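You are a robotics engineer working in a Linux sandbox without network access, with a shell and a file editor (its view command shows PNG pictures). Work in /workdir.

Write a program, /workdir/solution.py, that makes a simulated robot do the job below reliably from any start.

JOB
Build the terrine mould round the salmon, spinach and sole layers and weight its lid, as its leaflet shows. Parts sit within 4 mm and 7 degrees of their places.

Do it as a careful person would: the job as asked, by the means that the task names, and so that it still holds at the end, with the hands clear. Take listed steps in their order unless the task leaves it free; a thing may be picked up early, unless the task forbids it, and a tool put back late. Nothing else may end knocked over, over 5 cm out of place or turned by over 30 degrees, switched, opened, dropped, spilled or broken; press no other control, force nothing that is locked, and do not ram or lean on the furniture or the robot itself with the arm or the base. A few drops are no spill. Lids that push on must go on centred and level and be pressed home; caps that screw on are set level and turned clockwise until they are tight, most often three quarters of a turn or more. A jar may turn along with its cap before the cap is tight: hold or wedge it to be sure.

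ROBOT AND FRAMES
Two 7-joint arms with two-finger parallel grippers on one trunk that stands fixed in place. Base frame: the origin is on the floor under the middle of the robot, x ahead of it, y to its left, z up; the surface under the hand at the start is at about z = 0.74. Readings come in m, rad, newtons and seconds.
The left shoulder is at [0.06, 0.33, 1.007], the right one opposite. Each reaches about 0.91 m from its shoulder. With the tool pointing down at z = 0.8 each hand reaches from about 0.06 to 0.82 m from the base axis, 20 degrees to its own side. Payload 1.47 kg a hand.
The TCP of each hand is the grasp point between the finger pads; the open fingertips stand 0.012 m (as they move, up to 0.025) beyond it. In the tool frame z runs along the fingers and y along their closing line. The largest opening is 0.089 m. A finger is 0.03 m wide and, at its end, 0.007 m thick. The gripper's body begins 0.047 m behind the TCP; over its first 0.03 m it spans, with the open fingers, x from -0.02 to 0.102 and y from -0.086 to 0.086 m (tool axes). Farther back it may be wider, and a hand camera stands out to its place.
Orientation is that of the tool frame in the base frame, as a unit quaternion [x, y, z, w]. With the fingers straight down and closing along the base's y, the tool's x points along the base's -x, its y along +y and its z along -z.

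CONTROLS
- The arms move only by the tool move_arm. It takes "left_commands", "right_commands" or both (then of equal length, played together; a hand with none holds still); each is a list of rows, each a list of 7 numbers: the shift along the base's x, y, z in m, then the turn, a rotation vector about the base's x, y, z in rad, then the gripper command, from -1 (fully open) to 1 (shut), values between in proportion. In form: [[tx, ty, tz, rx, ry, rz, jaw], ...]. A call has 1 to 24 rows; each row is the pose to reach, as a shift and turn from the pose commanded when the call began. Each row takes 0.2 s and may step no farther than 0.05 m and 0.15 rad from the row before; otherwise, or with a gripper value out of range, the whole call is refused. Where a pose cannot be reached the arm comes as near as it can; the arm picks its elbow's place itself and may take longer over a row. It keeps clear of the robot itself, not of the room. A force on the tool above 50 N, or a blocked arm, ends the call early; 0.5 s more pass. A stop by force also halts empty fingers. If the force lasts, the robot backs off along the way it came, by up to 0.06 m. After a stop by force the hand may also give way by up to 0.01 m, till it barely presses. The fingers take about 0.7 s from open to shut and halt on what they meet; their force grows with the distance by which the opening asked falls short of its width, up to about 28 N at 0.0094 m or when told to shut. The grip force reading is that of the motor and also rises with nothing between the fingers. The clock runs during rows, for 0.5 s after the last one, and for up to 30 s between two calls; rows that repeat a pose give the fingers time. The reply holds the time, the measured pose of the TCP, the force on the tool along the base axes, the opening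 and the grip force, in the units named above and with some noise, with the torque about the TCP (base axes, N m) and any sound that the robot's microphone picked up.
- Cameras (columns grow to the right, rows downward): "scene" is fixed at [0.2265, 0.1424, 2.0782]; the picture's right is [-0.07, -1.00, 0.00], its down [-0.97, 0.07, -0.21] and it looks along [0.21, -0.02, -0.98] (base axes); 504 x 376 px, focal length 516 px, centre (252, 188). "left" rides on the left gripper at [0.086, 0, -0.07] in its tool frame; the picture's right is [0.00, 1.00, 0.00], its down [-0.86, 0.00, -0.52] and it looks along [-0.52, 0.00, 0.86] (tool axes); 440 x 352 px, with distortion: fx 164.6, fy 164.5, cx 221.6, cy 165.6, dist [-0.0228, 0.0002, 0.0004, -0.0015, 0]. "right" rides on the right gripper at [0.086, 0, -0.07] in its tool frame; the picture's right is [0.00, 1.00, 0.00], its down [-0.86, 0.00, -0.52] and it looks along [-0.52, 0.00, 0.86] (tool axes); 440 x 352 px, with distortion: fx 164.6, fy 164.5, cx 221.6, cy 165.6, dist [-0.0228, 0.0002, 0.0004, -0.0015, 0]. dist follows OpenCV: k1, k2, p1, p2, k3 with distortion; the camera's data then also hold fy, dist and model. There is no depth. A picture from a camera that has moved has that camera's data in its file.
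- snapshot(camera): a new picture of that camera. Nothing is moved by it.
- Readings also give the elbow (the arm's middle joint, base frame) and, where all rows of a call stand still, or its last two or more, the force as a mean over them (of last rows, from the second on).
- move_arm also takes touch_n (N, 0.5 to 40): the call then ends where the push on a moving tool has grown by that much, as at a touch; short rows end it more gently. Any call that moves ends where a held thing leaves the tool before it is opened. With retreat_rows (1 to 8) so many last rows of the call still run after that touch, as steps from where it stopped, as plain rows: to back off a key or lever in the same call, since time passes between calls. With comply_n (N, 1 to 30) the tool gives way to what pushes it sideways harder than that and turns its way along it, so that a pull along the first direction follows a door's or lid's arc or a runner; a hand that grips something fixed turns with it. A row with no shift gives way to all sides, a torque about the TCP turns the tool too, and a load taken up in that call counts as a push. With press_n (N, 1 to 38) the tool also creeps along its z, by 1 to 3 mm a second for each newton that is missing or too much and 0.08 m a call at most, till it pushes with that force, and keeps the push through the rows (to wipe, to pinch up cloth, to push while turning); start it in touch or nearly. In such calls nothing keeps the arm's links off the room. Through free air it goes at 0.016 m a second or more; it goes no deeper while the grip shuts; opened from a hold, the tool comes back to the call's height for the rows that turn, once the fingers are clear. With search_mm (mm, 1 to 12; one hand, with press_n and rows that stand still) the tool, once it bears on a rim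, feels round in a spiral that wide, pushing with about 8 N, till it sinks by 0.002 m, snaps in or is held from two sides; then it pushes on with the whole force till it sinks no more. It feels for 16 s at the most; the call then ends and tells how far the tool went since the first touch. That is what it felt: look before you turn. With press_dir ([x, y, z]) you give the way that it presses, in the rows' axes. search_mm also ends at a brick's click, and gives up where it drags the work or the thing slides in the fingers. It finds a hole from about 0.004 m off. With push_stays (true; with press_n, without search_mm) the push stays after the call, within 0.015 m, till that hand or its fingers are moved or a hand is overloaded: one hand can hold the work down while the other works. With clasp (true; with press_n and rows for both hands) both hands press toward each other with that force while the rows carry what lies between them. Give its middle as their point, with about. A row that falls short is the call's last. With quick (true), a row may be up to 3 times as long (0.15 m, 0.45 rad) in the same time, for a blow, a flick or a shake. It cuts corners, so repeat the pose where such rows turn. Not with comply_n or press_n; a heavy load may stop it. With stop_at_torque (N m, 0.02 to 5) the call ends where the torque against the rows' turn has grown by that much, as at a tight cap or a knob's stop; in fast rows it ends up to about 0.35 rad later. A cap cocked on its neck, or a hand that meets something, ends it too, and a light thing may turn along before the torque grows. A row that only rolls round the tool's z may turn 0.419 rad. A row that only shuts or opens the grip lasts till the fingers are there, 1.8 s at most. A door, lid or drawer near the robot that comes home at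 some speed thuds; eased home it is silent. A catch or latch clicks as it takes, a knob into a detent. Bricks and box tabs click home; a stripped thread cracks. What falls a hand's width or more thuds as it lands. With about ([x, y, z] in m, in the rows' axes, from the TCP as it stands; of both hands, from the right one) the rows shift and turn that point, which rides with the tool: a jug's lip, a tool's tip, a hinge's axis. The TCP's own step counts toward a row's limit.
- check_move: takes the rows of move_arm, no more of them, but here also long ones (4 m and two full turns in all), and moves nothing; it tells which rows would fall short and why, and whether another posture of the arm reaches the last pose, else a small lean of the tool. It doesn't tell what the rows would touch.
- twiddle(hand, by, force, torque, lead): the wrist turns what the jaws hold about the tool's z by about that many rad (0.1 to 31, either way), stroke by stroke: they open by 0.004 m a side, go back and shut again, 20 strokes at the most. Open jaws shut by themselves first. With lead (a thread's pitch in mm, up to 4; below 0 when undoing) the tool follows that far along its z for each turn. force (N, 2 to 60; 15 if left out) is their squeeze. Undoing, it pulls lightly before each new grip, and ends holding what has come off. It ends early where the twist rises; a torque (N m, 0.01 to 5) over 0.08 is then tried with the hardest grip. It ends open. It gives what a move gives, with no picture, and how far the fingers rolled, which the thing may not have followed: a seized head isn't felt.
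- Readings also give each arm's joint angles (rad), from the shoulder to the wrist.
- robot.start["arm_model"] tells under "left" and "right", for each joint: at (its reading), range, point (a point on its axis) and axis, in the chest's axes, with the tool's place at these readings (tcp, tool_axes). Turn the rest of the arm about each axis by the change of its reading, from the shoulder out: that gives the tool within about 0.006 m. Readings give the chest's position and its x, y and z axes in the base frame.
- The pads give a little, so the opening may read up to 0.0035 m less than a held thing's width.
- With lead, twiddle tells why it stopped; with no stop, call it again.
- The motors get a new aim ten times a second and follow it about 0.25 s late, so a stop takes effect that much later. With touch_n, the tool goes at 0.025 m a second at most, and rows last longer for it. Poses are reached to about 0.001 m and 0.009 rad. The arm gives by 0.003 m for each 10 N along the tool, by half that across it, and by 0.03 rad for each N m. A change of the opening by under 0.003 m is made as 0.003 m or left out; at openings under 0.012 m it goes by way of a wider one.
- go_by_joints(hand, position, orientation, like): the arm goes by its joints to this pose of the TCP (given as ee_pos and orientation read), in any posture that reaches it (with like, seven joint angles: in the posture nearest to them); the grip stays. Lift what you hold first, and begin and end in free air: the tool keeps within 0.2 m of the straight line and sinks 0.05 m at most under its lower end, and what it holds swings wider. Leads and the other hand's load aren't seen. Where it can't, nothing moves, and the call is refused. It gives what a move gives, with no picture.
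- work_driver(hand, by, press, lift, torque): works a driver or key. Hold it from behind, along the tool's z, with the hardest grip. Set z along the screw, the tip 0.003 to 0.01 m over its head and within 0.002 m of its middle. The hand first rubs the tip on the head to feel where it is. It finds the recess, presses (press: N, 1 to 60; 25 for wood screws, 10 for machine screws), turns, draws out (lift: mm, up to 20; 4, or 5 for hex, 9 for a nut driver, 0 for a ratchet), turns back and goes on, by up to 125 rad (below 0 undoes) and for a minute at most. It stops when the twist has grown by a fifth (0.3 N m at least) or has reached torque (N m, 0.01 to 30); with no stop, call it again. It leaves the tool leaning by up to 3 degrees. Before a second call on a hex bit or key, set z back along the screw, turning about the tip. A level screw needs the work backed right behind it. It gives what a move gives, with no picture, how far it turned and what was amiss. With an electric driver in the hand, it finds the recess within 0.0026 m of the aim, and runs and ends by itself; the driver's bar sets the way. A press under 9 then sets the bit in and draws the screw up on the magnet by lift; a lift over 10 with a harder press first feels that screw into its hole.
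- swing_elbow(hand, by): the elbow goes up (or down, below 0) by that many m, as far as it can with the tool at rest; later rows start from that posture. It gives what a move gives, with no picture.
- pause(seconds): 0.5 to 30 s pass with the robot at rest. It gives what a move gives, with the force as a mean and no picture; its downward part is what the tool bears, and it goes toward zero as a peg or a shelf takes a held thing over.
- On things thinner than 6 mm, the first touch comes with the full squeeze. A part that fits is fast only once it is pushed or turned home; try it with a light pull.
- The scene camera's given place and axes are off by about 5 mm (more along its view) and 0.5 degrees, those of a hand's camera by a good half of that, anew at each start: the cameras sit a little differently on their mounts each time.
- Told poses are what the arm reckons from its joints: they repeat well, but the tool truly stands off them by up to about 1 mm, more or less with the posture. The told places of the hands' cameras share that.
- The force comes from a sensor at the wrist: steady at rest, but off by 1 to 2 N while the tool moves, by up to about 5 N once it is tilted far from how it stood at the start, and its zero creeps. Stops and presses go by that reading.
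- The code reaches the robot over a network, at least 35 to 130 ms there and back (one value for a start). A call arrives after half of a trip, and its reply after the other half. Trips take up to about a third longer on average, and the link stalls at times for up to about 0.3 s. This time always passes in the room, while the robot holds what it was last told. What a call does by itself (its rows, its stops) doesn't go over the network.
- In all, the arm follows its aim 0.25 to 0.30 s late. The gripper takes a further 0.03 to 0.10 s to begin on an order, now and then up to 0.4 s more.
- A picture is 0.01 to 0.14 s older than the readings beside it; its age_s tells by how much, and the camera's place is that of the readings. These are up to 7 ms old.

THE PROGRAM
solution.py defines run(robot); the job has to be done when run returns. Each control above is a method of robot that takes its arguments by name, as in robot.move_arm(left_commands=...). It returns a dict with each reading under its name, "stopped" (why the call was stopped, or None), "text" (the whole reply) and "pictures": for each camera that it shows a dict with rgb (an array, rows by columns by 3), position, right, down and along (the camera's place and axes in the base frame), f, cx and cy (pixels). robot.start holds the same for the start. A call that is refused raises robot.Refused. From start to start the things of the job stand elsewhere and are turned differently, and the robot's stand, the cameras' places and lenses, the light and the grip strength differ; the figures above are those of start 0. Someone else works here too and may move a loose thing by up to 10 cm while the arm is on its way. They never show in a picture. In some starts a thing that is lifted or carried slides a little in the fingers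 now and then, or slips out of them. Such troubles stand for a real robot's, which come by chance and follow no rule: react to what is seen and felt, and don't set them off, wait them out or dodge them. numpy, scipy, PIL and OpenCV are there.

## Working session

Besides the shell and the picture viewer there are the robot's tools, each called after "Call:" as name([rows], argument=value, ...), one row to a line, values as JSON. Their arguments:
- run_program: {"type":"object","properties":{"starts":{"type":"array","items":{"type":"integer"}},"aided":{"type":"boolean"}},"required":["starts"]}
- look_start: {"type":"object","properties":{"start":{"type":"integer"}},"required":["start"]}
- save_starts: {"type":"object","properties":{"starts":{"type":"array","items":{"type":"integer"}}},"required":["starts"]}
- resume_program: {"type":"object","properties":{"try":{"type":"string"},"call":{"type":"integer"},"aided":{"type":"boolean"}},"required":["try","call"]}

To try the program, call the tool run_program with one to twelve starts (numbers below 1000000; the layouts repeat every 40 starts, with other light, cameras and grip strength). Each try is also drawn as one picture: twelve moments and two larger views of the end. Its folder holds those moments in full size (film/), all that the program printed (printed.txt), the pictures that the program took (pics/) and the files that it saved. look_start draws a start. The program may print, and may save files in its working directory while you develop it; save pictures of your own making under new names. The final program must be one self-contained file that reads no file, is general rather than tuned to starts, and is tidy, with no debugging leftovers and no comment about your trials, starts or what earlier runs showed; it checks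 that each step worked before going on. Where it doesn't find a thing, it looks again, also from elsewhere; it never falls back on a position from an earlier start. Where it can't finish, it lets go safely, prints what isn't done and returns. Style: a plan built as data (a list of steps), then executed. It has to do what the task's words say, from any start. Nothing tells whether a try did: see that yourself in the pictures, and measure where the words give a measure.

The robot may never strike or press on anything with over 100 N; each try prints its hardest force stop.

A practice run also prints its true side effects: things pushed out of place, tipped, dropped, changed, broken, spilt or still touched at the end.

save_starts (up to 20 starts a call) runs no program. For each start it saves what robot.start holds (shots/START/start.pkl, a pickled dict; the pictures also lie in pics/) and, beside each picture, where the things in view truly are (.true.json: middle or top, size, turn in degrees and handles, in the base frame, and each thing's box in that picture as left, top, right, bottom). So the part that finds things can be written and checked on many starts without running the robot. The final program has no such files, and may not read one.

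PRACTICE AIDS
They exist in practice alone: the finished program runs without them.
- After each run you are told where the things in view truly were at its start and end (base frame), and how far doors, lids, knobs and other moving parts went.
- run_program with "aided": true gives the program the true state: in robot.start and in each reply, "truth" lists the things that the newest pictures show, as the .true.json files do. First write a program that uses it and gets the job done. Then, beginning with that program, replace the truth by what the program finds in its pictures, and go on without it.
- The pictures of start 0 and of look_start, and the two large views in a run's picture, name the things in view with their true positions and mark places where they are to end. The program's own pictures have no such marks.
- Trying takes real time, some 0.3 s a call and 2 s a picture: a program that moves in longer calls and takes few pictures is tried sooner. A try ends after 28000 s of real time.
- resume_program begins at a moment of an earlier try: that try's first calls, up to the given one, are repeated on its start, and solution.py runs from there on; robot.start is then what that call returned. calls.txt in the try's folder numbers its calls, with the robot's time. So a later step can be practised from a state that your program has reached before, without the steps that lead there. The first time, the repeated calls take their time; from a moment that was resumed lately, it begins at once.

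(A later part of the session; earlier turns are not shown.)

```bash
cd /workdir && ls && cat build.py && wc -l src/* && cat src/a_geometry.py src/b_parts.py
```

```text
build.py
d1.py
d2.py
d3.py
dev.py
dims.py
explore_lib.py
mont.py
o1
o2
par1.pkl
par2.pkl
pics
runs
s1.py
shots
solution.py
src
start0
t1.py
t2.py
t3.py
t4.py
t5.py
tab.py
v
import glob,sys
final=len(sys.argv)>1
s=''.join(open(f).read() for f in sorted(glob.glob('/workdir/src/[a-y]_*.py')))
if final: s=''.join(l for l in s.splitlines(True) if not l.rstrip().endswith('# DEV'))
else: s+=open('/workdir/src/z_dev.py').read()
compile(s,'solution.py','exec')
open('/workdir/solution.py','w').write(s); print(len(s.splitlines()),'lines')
  155 src/a_geometry.py
   77 src/b_parts.py
  204 src/c_vision.py
  113 src/d_arm.py
   85 src/e_grips.py
  319 src/f_job.py
   34 src/z_dev.py
  987 total
"""Builds the terrine mould as its leaflet shows. Lengths are in mm, angles in rad."""
import itertools
import math
from dataclasses import dataclass

import cv2
import numpy as np
from scipy.spatial.transform import Rotation

TABLE = 740.0   # height of the counter
HIGH = 945.0    # an empty hand travels at this height
DOWN = np.diag([-1.0, 1.0, -1.0, 1.0])


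# ---------------------------------------------------------------- frames and shapes

def frame(shift=(0, 0, 0), turn=(0, 0, 0)):
    result = np.eye(4)
    result[:3, :3] = Rotation.from_rotvec(turn).as_matrix()
    result[:3, 3] = shift
    return result


def level(x=0.0, y=0.0, z=0.0, yaw=0.0):
    return frame((x, y, z), (0, 0, yaw))


def inverse(pose):
    return np.linalg.inv(pose)


def apply(pose, points):
    return points @ pose[:3, :3].T + pose[:3, 3]


def turn_of(matrix):
    return Rotation.from_matrix(matrix[:3, :3]).as_rotvec()


def raised(pose, height):
    return level(z=height) @ pose


def wrapped(angle, period=2 * math.pi):
    return (angle + period / 2) % period - period / 2


def unit(vectors):
    return vectors / (np.linalg.norm(vectors, axis=-1, keepdims=True) + 1e-9)


def dot(a, b):
    return (a * b).sum(-1)


class Shape:
    """Convex solids (face normals, face offsets, corners) and points along their edges.

    An edge point is a place, the edge's direction, the normals of its two faces and its rounding.
    """

    def __init__(self, solids=(), places=np.zeros((0, 3)), ways=np.zeros((0, 3, 3)), roundings=np.zeros(0)):
        self.solids, self.places, self.ways, self.roundings = list(solids), places, ways, roundings

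    def __add__(self, other):
        return Shape(self.solids + other.solids, np.concatenate([self.places, other.places]),
                     np.concatenate([self.ways, other.ways]), np.concatenate([self.roundings, other.roundings]))

    def at(self, pose):
        turn, shift = pose[:3, :3], pose[:3, 3]
        solids = [(normals @ turn.T, offsets + normals @ turn.T @ shift, apply(pose, corners))
                  for normals, offsets, corners in self.solids]
        return Shape(solids, apply(pose, self.places), self.ways @ turn.T, self.roundings)

    def distance(self, points):
        result = np.full(len(points), 1e3)
        for normals, offsets, _ in self.solids:
            result = np.minimum(result, (points @ normals.T - offsets).max(1))
        return result

    def hides(self, points, eye, margin):
        hidden = np.zeros(len(points), bool)
        for normals, offsets, _ in self.solids:
            room = offsets + margin - points @ normals.T
            rate = (eye - points) @ normals.T + 1e-9
            enter = np.where(rate < 0, room / rate, 0).max(1)
            leave = np.where(rate > 0, room / rate, 1).min(1)
            hidden |= np.maximum(enter, 0) < leave
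        return hidden

    def outline(self, eye):
        """The edge points that face the eye: where they appear, and the directions of their edges."""
        along, one, two = self.ways.transpose(1, 0, 2)
        facing_one, facing_two = dot(eye - self.places, one), dot(eye - self.places, two)
        contour = facing_one * facing_two < 0
        crease = (facing_one > 0) & (facing_two > 0) & (dot(one, two) < 0.5) & (self.roundings < 1.5)
        keep = (contour | crease) & ~self.hides(self.places, eye, -0.05)
        bulge = unit(one * np.where(contour, abs(facing_two), 1)[:, None]
                     + two * np.where(contour, abs(facing_one), 1)[:, None])
        places = self.places + self.roundings[:, None] * (bulge - one - two)
        return places[keep], along[keep]


def prism(ring, foot, top, rounding):
    """An upright solid over a ring of corners given anticlockwise."""
    up = np.array([0.0, 0.0, 1.0])
    low, high = (np.c_[ring, np.full(len(ring), z)] for z in (foot, top))
    sides = unit(np.cross(np.roll(low, -1, 0) - low, up))
    places, ways, roundings = [], [], []
    for k in range(len(ring)):
        for start, end, one, two in ((low[k - 1], low[k], sides[k - 1], -up), (high[k - 1], high[k], sides[k - 1], up),
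                                     (low[k], high[k], sides[k - 1], sides[k])):
            length = np.linalg.norm(end - start)
            count = max(round(length / 4), round(1.4 * math.sqrt(length))) if one @ sides[k] < 0.5 else round(length / 4 + 0.5)
            places += [start + (end - start) * (i + 0.5) / count for i in range(count)]
            ways += [[unit(end - start), one, two]] * count
            roundings += [rounding if one @ two < 0.5 else 0.0] * count
    solid = np.vstack([sides, up, -up]), np.r_[dot(sides, low), top, -foot], np.vstack([low, high])
    return Shape([solid], np.array(places), np.array(ways), np.array(roundings))


def box(x, y, half_x, half_y, foot, top, rounding=0.4):
    return prism(np.array([(1, 1), (-1, 1), (-1, -1), (1, -1)]) * (half_x, half_y) + (x, y), foot, top, rounding)


def cylinder(x, y, radius, foot, top, sides=24):
    angles = np.arange(sides) * 2 * math.pi / sides
    ring = np.c_[np.cos(angles), np.sin(angles)] * radius / math.cos(math.pi / sides)
    return prism(ring + (x, y), foot, top, 0.4)


def union(shapes):
    return sum(shapes, Shape())


def pair(shape):
    return shape + shape.at(level(yaw=math.pi))


def fingertip(opening):
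    """How far the fingertips stand beyond the TCP."""
    return math.sqrt(55 ** 2 - (opening / 2 - 8.93) ** 2) - 30.04


def fingers(opening, links=True):
    """The fingers in the tool frame."""
    half, tip = opening / 2, fingertip(opening)
    shape = box(0, half + 3.5, 15, 3.5, tip - 18, tip) + box(0, half + 6, 15, 6, tip - 42, tip - 18)
    if links:
        shape += box(0, half + 13, 15, 9, tip - 56, tip - 40) + box(0, half + 21, 12, 13, -47, min(tip - 56, -46))
    return pair(shape)


HAND_BODY = box(41, 0, 61, 86, -110, -47) + box(0, 0, 45, 55, -260, -77)


# ---------------------------------------------------------------- the parts and the plan

@dataclass(frozen=True, eq=False)
class Hold:
    """A way to take a part between the pads."""
    face: np.ndarray      # on the part: top and middle of the gripped faces, z up, y along the closing line
    width: float
    depth: float          # how far the fingertips reach down from there
    room: float = 20.0    # how much wider the fingers are as they come
    squeeze: float = 0.0  # the opening asked
    cost: float = 0.0


@dataclass(frozen=True, eq=False)
class Kind:
    name: str
    shape: Shape          # the origin is the middle of its foot
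    colour: tuple         # log of red/green, blue/green and brightness against the counter; then their spreads
    holds: tuple = ()
    foot: float = TABLE   # height of what it stands on at first
    turns: int = 2        # in how many turns about its z it looks the same
    sketch: Shape = None  # the edges to search for, where they differ from the shape's


def layer(name, colour):
    holds = tuple(Hold(level(z=17), 48, depth, 13, 44.5, cost) for depth, cost in ((14.5, 0), (10.5, 2)))
    return Kind(name, box(0, 0, 68, 24, 0, 17, rounding=2.5), colour, holds, TABLE + 4)


CREAM, STEEL = (0, -0.03, 0.2, 0.06, 0.07, 0.25), (0, 0, 0.2, 0.08, 0.1, 0.6)
SALMON = layer("salmon layer", (0.36, -0.29, -0.15, 0.15, 0.13, 0.3))
SPINACH = layer("spinach layer", (-0.22, -0.37, -0.78, 0.12, 0.15, 0.35))
SOLE = layer("sole layer", CREAM)
BASE = Kind("base", box(0, 0, 105, 50, 0, 8) + box(0, 0, 68, 26.4, 8, 18) + pair(box(0, 36.5, 62, 4.5, 8, 18))
            + pair(box(96, 0, 4, 41, 8, 18)), CREAM)
LONG_WALL = Kind("long wall", box(0, 0, 91, 2, 0, 74) + pair(union(box(x, y, 1.5, 2, 0, 74) for x in (70.2, 78.8) for y in (-4, 4))),
                 STEEL, tuple(Hold(level(x, z=74), 4, 11, cost=abs(x) / 8) for x in (0, -25, 25, -45, 45)),
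                 TABLE + 8, sketch=box(0, 0, 91, 2, 0, 74))
END_WALL = Kind("end wall", box(0, 0, 26, 2, 0, 74), STEEL, (Hold(level(z=74), 4, 11),), TABLE + 8)
CLAMP = Kind("clamp", box(0, 0, 39, 6, 24, 34, rounding=1.0) + pair(box(35.5, 0, 3.5, 2, 0, 24)),
             (-0.27, 0.38, -0.45, 0.14, 0.17, 0.35),
             (Hold(level(z=34), 12, 17), Hold(level(z=34), 12, 11, cost=2),
              *(Hold(frame((0, 6 * side, 29), (-side * math.pi / 2, 0, 0)) @ level(yaw=math.pi / 2), 78, 9.5, 10.8) for side in (1, -1))))
LID = Kind("lid", box(0, 0, 66.5, 25, 0, 10) + box(0, 0, 4, 15, 10, 38) + pair(cylinder(37.5, 0, 4, 10, 30, 12)), CREAM,
           (Hold(level(z=38, yaw=math.pi / 2), 8, 21),))
WEIGHT = Kind("weight", cylinder(0, 0, 19, 0, 30), (0, 0.03, -1.1, 0.08, 0.08, 0.4),
              tuple(Hold(level(z=30, yaw=k * math.pi / 8), 38, 18, 16) for k in range(8)), turns=16)
RACK_SLOTS = ((LONG_WALL, level(0, 24, 8)), (LONG_WALL, level(0, 72, 8)), (END_WALL, level(45, -24, 8)), (END_WALL, level(-45, -24, 8)))
RACK = Kind("rack", box(0, 0, 100, 95, 0, 8) + box(0, -72, 88, 9, 8, 20), (0.18, -0.27, -0.5, 0.07, 0.09, 0.3), turns=1,
            sketch=box(0, 0, 100, 95, 0, 8) + union((kind.sketch or kind.shape).at(slot) for kind, slot in RACK_SLOTS))
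TRAY = Kind("tray", box(0, 0, 90, 125, 0, 4) + pair(box(88, 0, 2, 125, 4, 9) + box(0, 123, 86, 2, 4, 9)),
            (-0.15, 0.25, -0.9, 0.15, 0.2, 0.4), sketch=box(0, 0, 90, 125, 0, 9))


@dataclass(frozen=True, eq=False)
class Step:
    kind: Kind
    places: tuple                  # on the base
    entries: tuple = ()            # heights over its place at which the part meets a narrow opening
    guides: Kind = None            # the parts that form that opening
    tolerance: tuple = (2.5, 2.5, 2.0, 0.05)   # along its x, y and z, and its turn
    berth: float = 0.0             # how far outward it keeps on its way to the last entry


SQUARE = math.pi / 2
PLAN = [
    Step(SALMON, (level(z=18),), tolerance=(0.7, 1.2, 2.5, 0.02)),
    Step(SPINACH, (level(z=35),), tolerance=(0.7, 1.2, 2.5, 0.02)),
    Step(SOLE, (level(z=52),), tolerance=(0.7, 1.2, 2.5, 0.02)),
    Step(LONG_WALL, (level(0, 29.1, 8), level(0, -29.1, 8)), entries=(61, 10), berth=1.5),
    Step(END_WALL, (level(74.5, 0, 8, SQUARE), level(-74.5, 0, 8, SQUARE)), entries=(74,), guides=LONG_WALL),
    Step(CLAMP, (level(74.5, 0, 58, SQUARE), level(-74.5, 0, 58, SQUARE)), entries=(24,), guides=LONG_WALL),
    Step(LID, (level(z=69),), entries=(23, 13), guides=LONG_WALL),
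    Step(WEIGHT, (level(37.5, 0, 79), level(-37.5, 0, 79)), entries=(20,), guides=LID),
]
```

```bash
cd /workdir && cat src/c_vision.py src/d_arm.py
```

```text
# ---------------------------------------------------------------- seeing

def camera_pose(picture):
    pose = np.eye(4)
    axes = np.array([picture["right"], picture["down"], picture["along"]]).T
    pose[:3, :3] = Rotation.from_matrix(axes).as_matrix()
    pose[:3, 3] = np.array(picture["position"]) * 1000
    return pose


def sample(image, pixels):
    pixels = pixels.astype(np.float32)
    return cv2.remap(image, pixels[..., 0], pixels[..., 1], cv2.INTER_LINEAR)


class View:
    """A picture from a hand's camera."""

    def __init__(self, picture, arm, masked=True):
        self.lens, self.arm = picture, arm
        self.told = camera_pose(picture) @ inverse(arm.told_mount)
        self.image = picture["rgb"].astype(np.float32)
        smooth = cv2.GaussianBlur(self.image, (0, 0), 0.5)
        self.slopes = [cv2.Scharr(smooth, -1, 1 - axis, axis, scale=1 / 32) for axis in (0, 1)]
        self.clear = np.zeros(self.image.shape[:2], np.uint8)
        self.clear[3:284, 3:-3] = 1
        for _, _, corners in fingers(arm.opening).solids if masked else ():
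            hull = cv2.convexHull(self.project(apply(self.tool, corners)).round().astype(np.int32))
            cv2.fillConvexPoly(self.clear, hull, 0)
        self.clear = cv2.erode(self.clear, np.ones((3, 3), np.uint8))

    @property
    def tool(self):
        return self.told @ self.arm.offset

    @property
    def camera(self):
        return self.told @ self.arm.mount

    def project(self, points):
        x, y, depth = np.moveaxis(apply(inverse(self.camera), points), -1, 0)
        x, y = x / np.maximum(depth, 1e-3), y / np.maximum(depth, 1e-3)
        k1, k2, p1, p2, k3 = self.lens["dist"]
        square = np.minimum(x * x + y * y, 5.0)
        scale = 1 + square * (k1 + square * (k2 + square * k3))
        u = self.lens["f"] * (x * scale + 2 * p1 * x * y + p2 * (square + 2 * x * x)) + self.lens["cx"] - 0.5
        v = self.lens["fy"] * (y * scale + p1 * (square + 2 * y * y) + 2 * p2 * x * y) + self.lens["cy"] - 0.5
        return np.where((square < 5.0)[..., None], np.stack([u, v], -1), -100.0)

    def shows(self, pixels):
        column, row = np.moveaxis(pixels.round().astype(int), -1, 0)
        return self.clear[np.clip(row, 0, self.clear.shape[0] - 1), np.clip(column, 0, self.clear.shape[1] - 1)] > 0

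    def likeness(self, colour):
        """Per pixel, how near it comes to a colour that is given against that of the counter."""
        logs = np.log(self.image + 12)
        tints = np.dstack([logs[..., 0] - logs[..., 1], logs[..., 2] - logs[..., 1], logs.mean(2)])
        seen = tints[self.clear > 0]
        counter = np.median(seen[seen[:, 2] > np.median(seen[:, 2])], axis=0)
        misses = (tints - counter - colour[:3]) / colour[3:]
        return np.exp(-0.5 * dot(misses, misses)).astype(np.float32)

    def profiles(self, shape, others, offsets):
        """For each edge point in sight: its place, the pixels it crosses per mm, and the contrast across it."""
        eye = self.camera[:3, 3]
        places, along = shape.outline(eye)
        pixels = self.project(places)
        tangent = self.project(places + 0.1 * along) - pixels
        keep = self.shows(pixels) & (np.linalg.norm(tangent, axis=1) > 0.015) & ~others.hides(places, eye, 0.3)
        places, pixels, tangent = places[keep], pixels[keep], unit(tangent[keep])
        if not len(places):
            return places, places, np.zeros((0, len(offsets)))
        normal = tangent[:, ::-1] * (-1, 1)
        rates = np.stack([dot(self.project(places + step) - pixels, normal) * 10 for step in np.eye(3) / 10], 1)
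        line = pixels[:, None] + normal[:, None] * offsets[:, None]
        dx, dy = (sum(sample(slope, line + k * tangent[:, None]) for k in (-0.8, 0, 0.8)) / 3 for slope in self.slopes)
        across, beside = (np.linalg.norm(dx * way[:, :1, None] + dy * way[:, 1:, None], axis=2) for way in (normal, tangent))
        return places, rates, np.maximum(across - 0.5 * beside, 0) * self.shows(line)


def leverage(places, rates, pivot):
    """Pixels crossed per shift along, and turn about, the axes of the pivot."""
    return np.hstack([rates @ pivot[:3, :3], np.cross(places - pivot[:3, 3], rates) @ pivot[:3, :3]])


def sweep(lever, contrast, offsets, now, reach):
    """The step, in spreads, that lays most edge points on edges of the picture."""
    telling = np.sqrt(dot(lever @ np.linalg.inv(lever.T @ lever + 30 * np.eye(len(now))), lever))
    worth = contrast / (contrast + 5) * (telling / telling.mean())[:, None]
    rows = np.arange(len(lever))

    def best(steps):
        columns = np.clip(((steps @ lever.T - offsets[0]) / (offsets[1] - offsets[0])).round(), 0, len(offsets) - 1)
        return steps[np.argmax(worth[rows, columns.astype(int)].mean(1) - 0.004 * dot(now + steps, now + steps))]

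    step = best(np.random.default_rng(0).normal(size=(2500, lever.shape[1])) * reach * np.linspace(0, 1, 2500)[:, None] ** 0.4)
    for way in list(np.linalg.eigh(lever.T @ lever)[1].T[::-1]) * 2:
        step = best(step + np.sinh(np.linspace(-3, 3, 101))[:, None] * reach / 5 * way)
    return step


def refine(lever, contrast, offsets, now, radius):
    """A robust least-squares step, in spreads, toward the nearest edges; and which points lie on one."""
    left, middle, right = contrast[:, :-2], contrast[:, 1:-1], contrast[:, 2:]
    peaks = np.where((middle > left) & (middle >= right), middle * np.exp(-2 * (offsets[1:-1] / radius) ** 2), 0)
    rows, columns = np.arange(len(lever)), peaks.argmax(1)
    left, middle, right = left[rows, columns], middle[rows, columns], right[rows, columns]
    miss = offsets[columns + 1] + (offsets[1] - offsets[0]) / 2 * (left - right) / np.minimum(left + right - 2 * middle, -1e-6)
    trust = np.clip((middle - 2) / 8, 0, 1) * (peaks.max(1) > 0.1)
    step = np.zeros(lever.shape[1])
    for _ in range(6):
        weights = trust / (1 + ((miss - lever @ step) / (0.3 * radius)) ** 2) ** 2
        step = np.linalg.solve(lever.T @ (lever * weights[:, None]) + np.eye(len(step)), lever.T @ (weights * miss) - now)
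    return step, (trust > 0.1) & (abs(miss - lever @ step) < 0.8)


def fit(shape, pose, views, others, spread, pivot=None, mount_spread=None):
    """Lays the shape's edges on those of the pictures. Returns its pose and the share of edge points seen.

    The spread tells how far the pose may be off along and about the pivot's axes.
    With mount_spread, the place of the camera on its hand is corrected too.
    """
    pivot = level(*pose[:3, 3], math.atan2(pose[1, 0], pose[0, 0])) if pivot is None else pivot
    spreads = np.r_[spread, () if mount_spread is None else mount_spread]
    now, found, share = np.zeros(len(spreads)), pose, 0.0
    for reach, radius in ((1.0, 30), (0.4, 12), (0, 3), (0, 2), (0, 2)):
        offsets = np.arange(-radius - 1, radius + 1.1, 0.5)
        levers, contrasts = [], []
        for view in views:
            places, rates, contrast = view.profiles(shape.at(found), others, offsets)
            levers.append(np.hstack([leverage(places, rates, pivot), -leverage(places, rates, view.camera)]))
            contrasts.append(contrast)
        lever, contrast = np.vstack(levers)[:, :len(spreads)] * spreads, np.vstack(contrasts)
        if len(lever) < 12:
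            return pose, 0.0
        if reach:
            step = sweep(lever, contrast, offsets, now, reach)
        else:
            step, seen = refine(lever, contrast, offsets, now, radius)
            share = seen.mean()
        now += step
        found = pivot @ frame(*(now * spreads)[:6].reshape(2, 3)) @ inverse(pivot) @ pose
        if mount_spread is not None:
            views[0].arm.mount = views[0].arm.mount @ frame(*(step * spreads)[6:].reshape(2, 3))
    return found, share


def plan_maps(views, likenesses, ground):
    """The pictures laid on a level grid: edge direction (cosine and sine of twice its angle) and likeness of colour."""
    total, weights = 0.0, 0.02
    for view, likeness in zip(views, likenesses):
        pixels = view.project(ground)
        flat = cv2.GaussianBlur(np.log(sample(view.image, pixels) + 30), (0, 0), 0.6)
        dx, dy = (cv2.Scharr(flat, -1, axis, 1 - axis, scale=1 / 32) for axis in (0, 1))
        power = dot(dx, dx) + dot(dy, dy) + 0.025 ** 2
        maps = np.dstack([(dot(dx, dx) - dot(dy, dy)) / power, 2 * dot(dx, dy) / power, sample(likeness, pixels)])
        rays = view.camera[:3, 3] - ground
        weight = cv2.erode(view.shows(pixels).astype(np.uint8), np.ones((3, 3))) * (rays[..., 2] ** 2 / dot(rays, rays)) ** 2
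        total, weights = total + maps * weight[..., None], weights + weight[..., None]
    maps = cv2.GaussianBlur((total / weights).astype(np.float32), (0, 0), 0.7)
    maps[..., :2] -= 0.7 * cv2.GaussianBlur(maps, (0, 0), 5)[..., :2]
    return maps.transpose(2, 0, 1).copy()


def search(kind, rest, views, area, taken):
    """Yields (score, pose), best first, where the area (x from, x to, y from, y to) looks like the thing from above."""
    shape = (kind.sketch or kind.shape).at(rest)
    upper = shape.ways[:, 1:, 2].max(1) > 0.7
    tops = Shape(shape.solids, shape.places[upper], shape.ways[upper], shape.roundings[upper])
    places, along = tops.outline(np.array([0, 0, 1e5]))
    places, along = (values[::len(places) // 60 or 1] for values in (places, along))
    cell, span = 2.0, np.linalg.norm(places[:, :2], axis=1).max()
    border, inset = math.ceil(span / cell), 0.85 if span > 120 else 0.6
    xs, ys = (np.arange(area[k] - border * cell, area[k + 1] + border * cell, cell) for k in (0, 2))
    grid = np.stack(np.meshgrid(xs, ys, indexing="ij"), -1)
    likenesses = [view.likeness(kind.colour) for view in views]
    heights, crosswise = (places[:, 2] / 4).round(), (abs(along[:, 1]) > 0.7).astype(int)
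    maps = {z: plan_maps(views, likenesses, np.dstack([grid, np.full(grid.shape[:2], places[heights == z, 2].mean())]))
            for z in set(heights)}
    spots = grid[border:-border, border:-border]
    best, best_yaw = np.zeros((2, *spots.shape[:2]))

    def shifted(layer, place):
        i, j = (border + round(value / cell) for value in place[:2])
        return layer[i:i + len(spots), j:j + spots.shape[1]]

    for yaw in np.arange(0, 2 * math.pi / (kind.turns if rest[2, 2] > 0.9 else 1), 5 / span):
        edges, colour = np.zeros((2, *best.shape), np.float32), np.zeros(best.shape, np.float32)
        for place, way, z, group in zip(apply(level(yaw=yaw), places), along, heights, crosswise):
            twice = 2 * (math.atan2(way[1], way[0]) + yaw)
            edges[group] -= math.cos(twice) * shifted(maps[z][0], place) + math.sin(twice) * shifted(maps[z][1], place)
            colour += shifted(maps[z][2], place * inset)
        weaker = (edges / np.bincount(crosswise)[:, None, None].astype(np.float32)).min(0)
        score = (edges.sum(0) / len(places) + weaker) / 2 * np.sqrt(colour / len(places))
        best_yaw[score > best] = yaw
        best = np.maximum(best, score)
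    spots, best, best_yaw = spots.reshape(-1, 2), best.ravel(), best_yaw.ravel()
    best[taken.distance(np.c_[spots, np.full(len(spots), shape.places[:, 2].min() + 3)]) < 4] = 0
    while best.max() > 0:
        k = best.argmax()
        yield best[k], level(*spots[k], 0, best_yaw[k]) @ rest
        best[np.linalg.norm(spots - spots[k], axis=1) < 25] = 0


# ---------------------------------------------------------------- the arms

class Trouble(Exception):
    pass


class Arm:
    def __init__(self, robot, name):
        self.robot, self.name, self.side = robot, name, 1 if name == "left" else -1
        self.shoulder = np.array(robot.start["chest position"]) * 1000 + (60, 330 * self.side, 0)
        self.offset = np.eye(4)   # of the true fingers from the told TCP
        self.asked = 88.8
        self.read(robot.start)
        self.told_mount = inverse(self.told) @ camera_pose(robot.start["pictures"][name])
        self.mount = self.told_mount

    def read(self, reply):
        self.told = frame(np.array(reply[self.name + "_ee_pos"]) * 1000, Rotation.from_quat(reply[self.name + "_orientation"]).as_rotvec())
        self.opening = reply[self.name + "_grip_width"] * 1000
        self.squeeze = reply[self.name + "_gripper_force"]
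        self.force = np.array(reply[self.name + "_contact_force"])
        self.reply = reply  # DEV

    @property
    def pose(self):
        return self.told @ self.offset

    def look(self, masked=True):
        return View(self.robot.snapshot(camera=self.name)["pictures"][self.name], self, masked)

    def wrist(self, pose):
        return pose[:3, 3] - 246.8 * pose[:3, 2] - self.shoulder

    def slack(self, pose):
        """How much farther the arm could stretch."""
        wrist, axis = self.wrist(pose), pose[:3, 2]
        return 649 - np.linalg.norm(wrist - 76 * unit(wrist - axis * (wrist @ axis)))

    def bearing(self, pose):
        x, y, _ = self.wrist(pose)
        return math.atan2(y, x)

    def roll(self, pose):
        """The last joint's angle, counted from the camera facing the shoulder; it cannot pass through zero."""
        return self.side * (math.atan2(-pose[0, 1], pose[1, 1]) - self.bearing(pose)) % (2 * math.pi)

    def within_reach(self, pose):
        while self.slack(pose) < 1.5:
            pose = level(*-unit(self.wrist(pose)[:2])) @ pose
        return pose

    def over(self, x, y, z, roll, lean=0.0):
        """A pose that points down, with the fingers leaning away from the shoulder by so much."""
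        bearing = math.atan2(y - self.shoulder[1], x - self.shoulder[0])
        return self.within_reach(level(x, y, z, bearing) @ frame(turn=(0, -lean, 0)) @ level(yaw=self.side * roll) @ DOWN)

    def play(self, poses, touch=None):
        """Goes through the poses. Returns whether a touch ended the move."""
        for first in range(0, len(poses), 20):
            goals = [pose @ inverse(self.offset) for pose in poses[first:first + 20]]
            rows = [[*(goal[:3, 3] - self.told[:3, 3]) / 1000, *turn_of(goal @ inverse(self.told)), 1 - self.asked / 44.4] for goal in goals]
            options = {self.name + "_commands": np.array(rows).tolist()} | ({"touch_n": touch} if touch else {})
            reply = self.robot.move_arm(**options)
            self.read(reply)
            LOG('  move', self.name[0], len(rows), goals[-1][:3, 3], 'err', self.told[:3, 3] - goals[-1][:3, 3], turn_of(self.told @ inverse(goals[-1])) * 1e3, 'F', self.force, 'w %.1f/%.1f' % (self.opening, self.squeeze), 'q', np.array(reply[self.name + '_joint angles']), 't', reply['clock'], reply['stopped'] or '', [(k, v) for k, v in reply.items() if k not in self.robot.start and k not in ('truth', 'stopped') and 'mean' not in k and 'allow' not in k] or '')  # DEV
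            if reply["stopped"]:
                if touch and "touch" in reply["stopped"]:
                    return True
                raise Trouble(f"the {self.name} arm was stopped: {reply['stopped']}")
        return False

    def move(self, goal, stride=35.0, touch=None):
        """Goes straight to the goal, turning the way that the last joint allows."""
        start = self.pose
        swing = self.side * (self.roll(goal) - self.roll(start)) + self.bearing(goal) - self.bearing(start)
        lean = turn_of(level(yaw=-swing) @ goal @ inverse(start))
        shift = goal[:3, 3] - start[:3, 3]
        count = math.ceil(max(np.linalg.norm(shift) / stride, (abs(swing) + np.linalg.norm(lean)) / 0.12, 1))
        poses = []
        for share in np.arange(1, count + 1) / count:
            pose = level(yaw=swing * share) @ frame(turn=lean * share) @ start
            pose[:3, 3] = start[:3, 3] + shift * share
            poses.append(self.within_reach(pose))
        return self.play(poses, touch)

    def rise(self, height, stride=25.0):
        if self.pose[2, 3] < height - 2:
            self.move(raised(self.pose, height - self.pose[2, 3]), stride)

    def travel(self, goal):
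        """Takes the empty hand over everything to the goal, and the arm into its usual posture."""
        self.rise(HIGH)
        above = self.within_reach(raised(goal, max(HIGH - goal[2, 3], 0)))
        like = [-self.side * self.bearing(above), 0.2, 0, 1.9, 0, 1.2, self.roll(above) - math.pi]
        try:
            self.read(self.robot.go_by_joints(hand=self.name, position=(above[:3, 3] / 1000).tolist(),
                                              orientation=Rotation.from_matrix(above[:3, :3]).as_quat().tolist(), like=like))
            LOG('  joints', self.name[0], above[:3, 3], 'err', self.told[:3, 3] - above[:3, 3], 'q', np.array(self.reply[self.name + '_joint angles']), 't', self.reply['clock'], self.reply['stopped'] or '')  # DEV
        except self.robot.Refused as refusal:
            LOG('  REFUSED', refusal)  # DEV
            self.move(above)
        if goal[2, 3] < HIGH:
            self.move(goal)

    def set_opening(self, opening):
        self.asked = min(opening, 88.8)
        self.play([self.pose] * 2)

    def park(self):
        if np.linalg.norm(self.pose[:3, 3] - (360, 460 * self.side, 1000)) > 20:
            self.travel(self.over(360, 460 * self.side, 1000, 0.6))
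```

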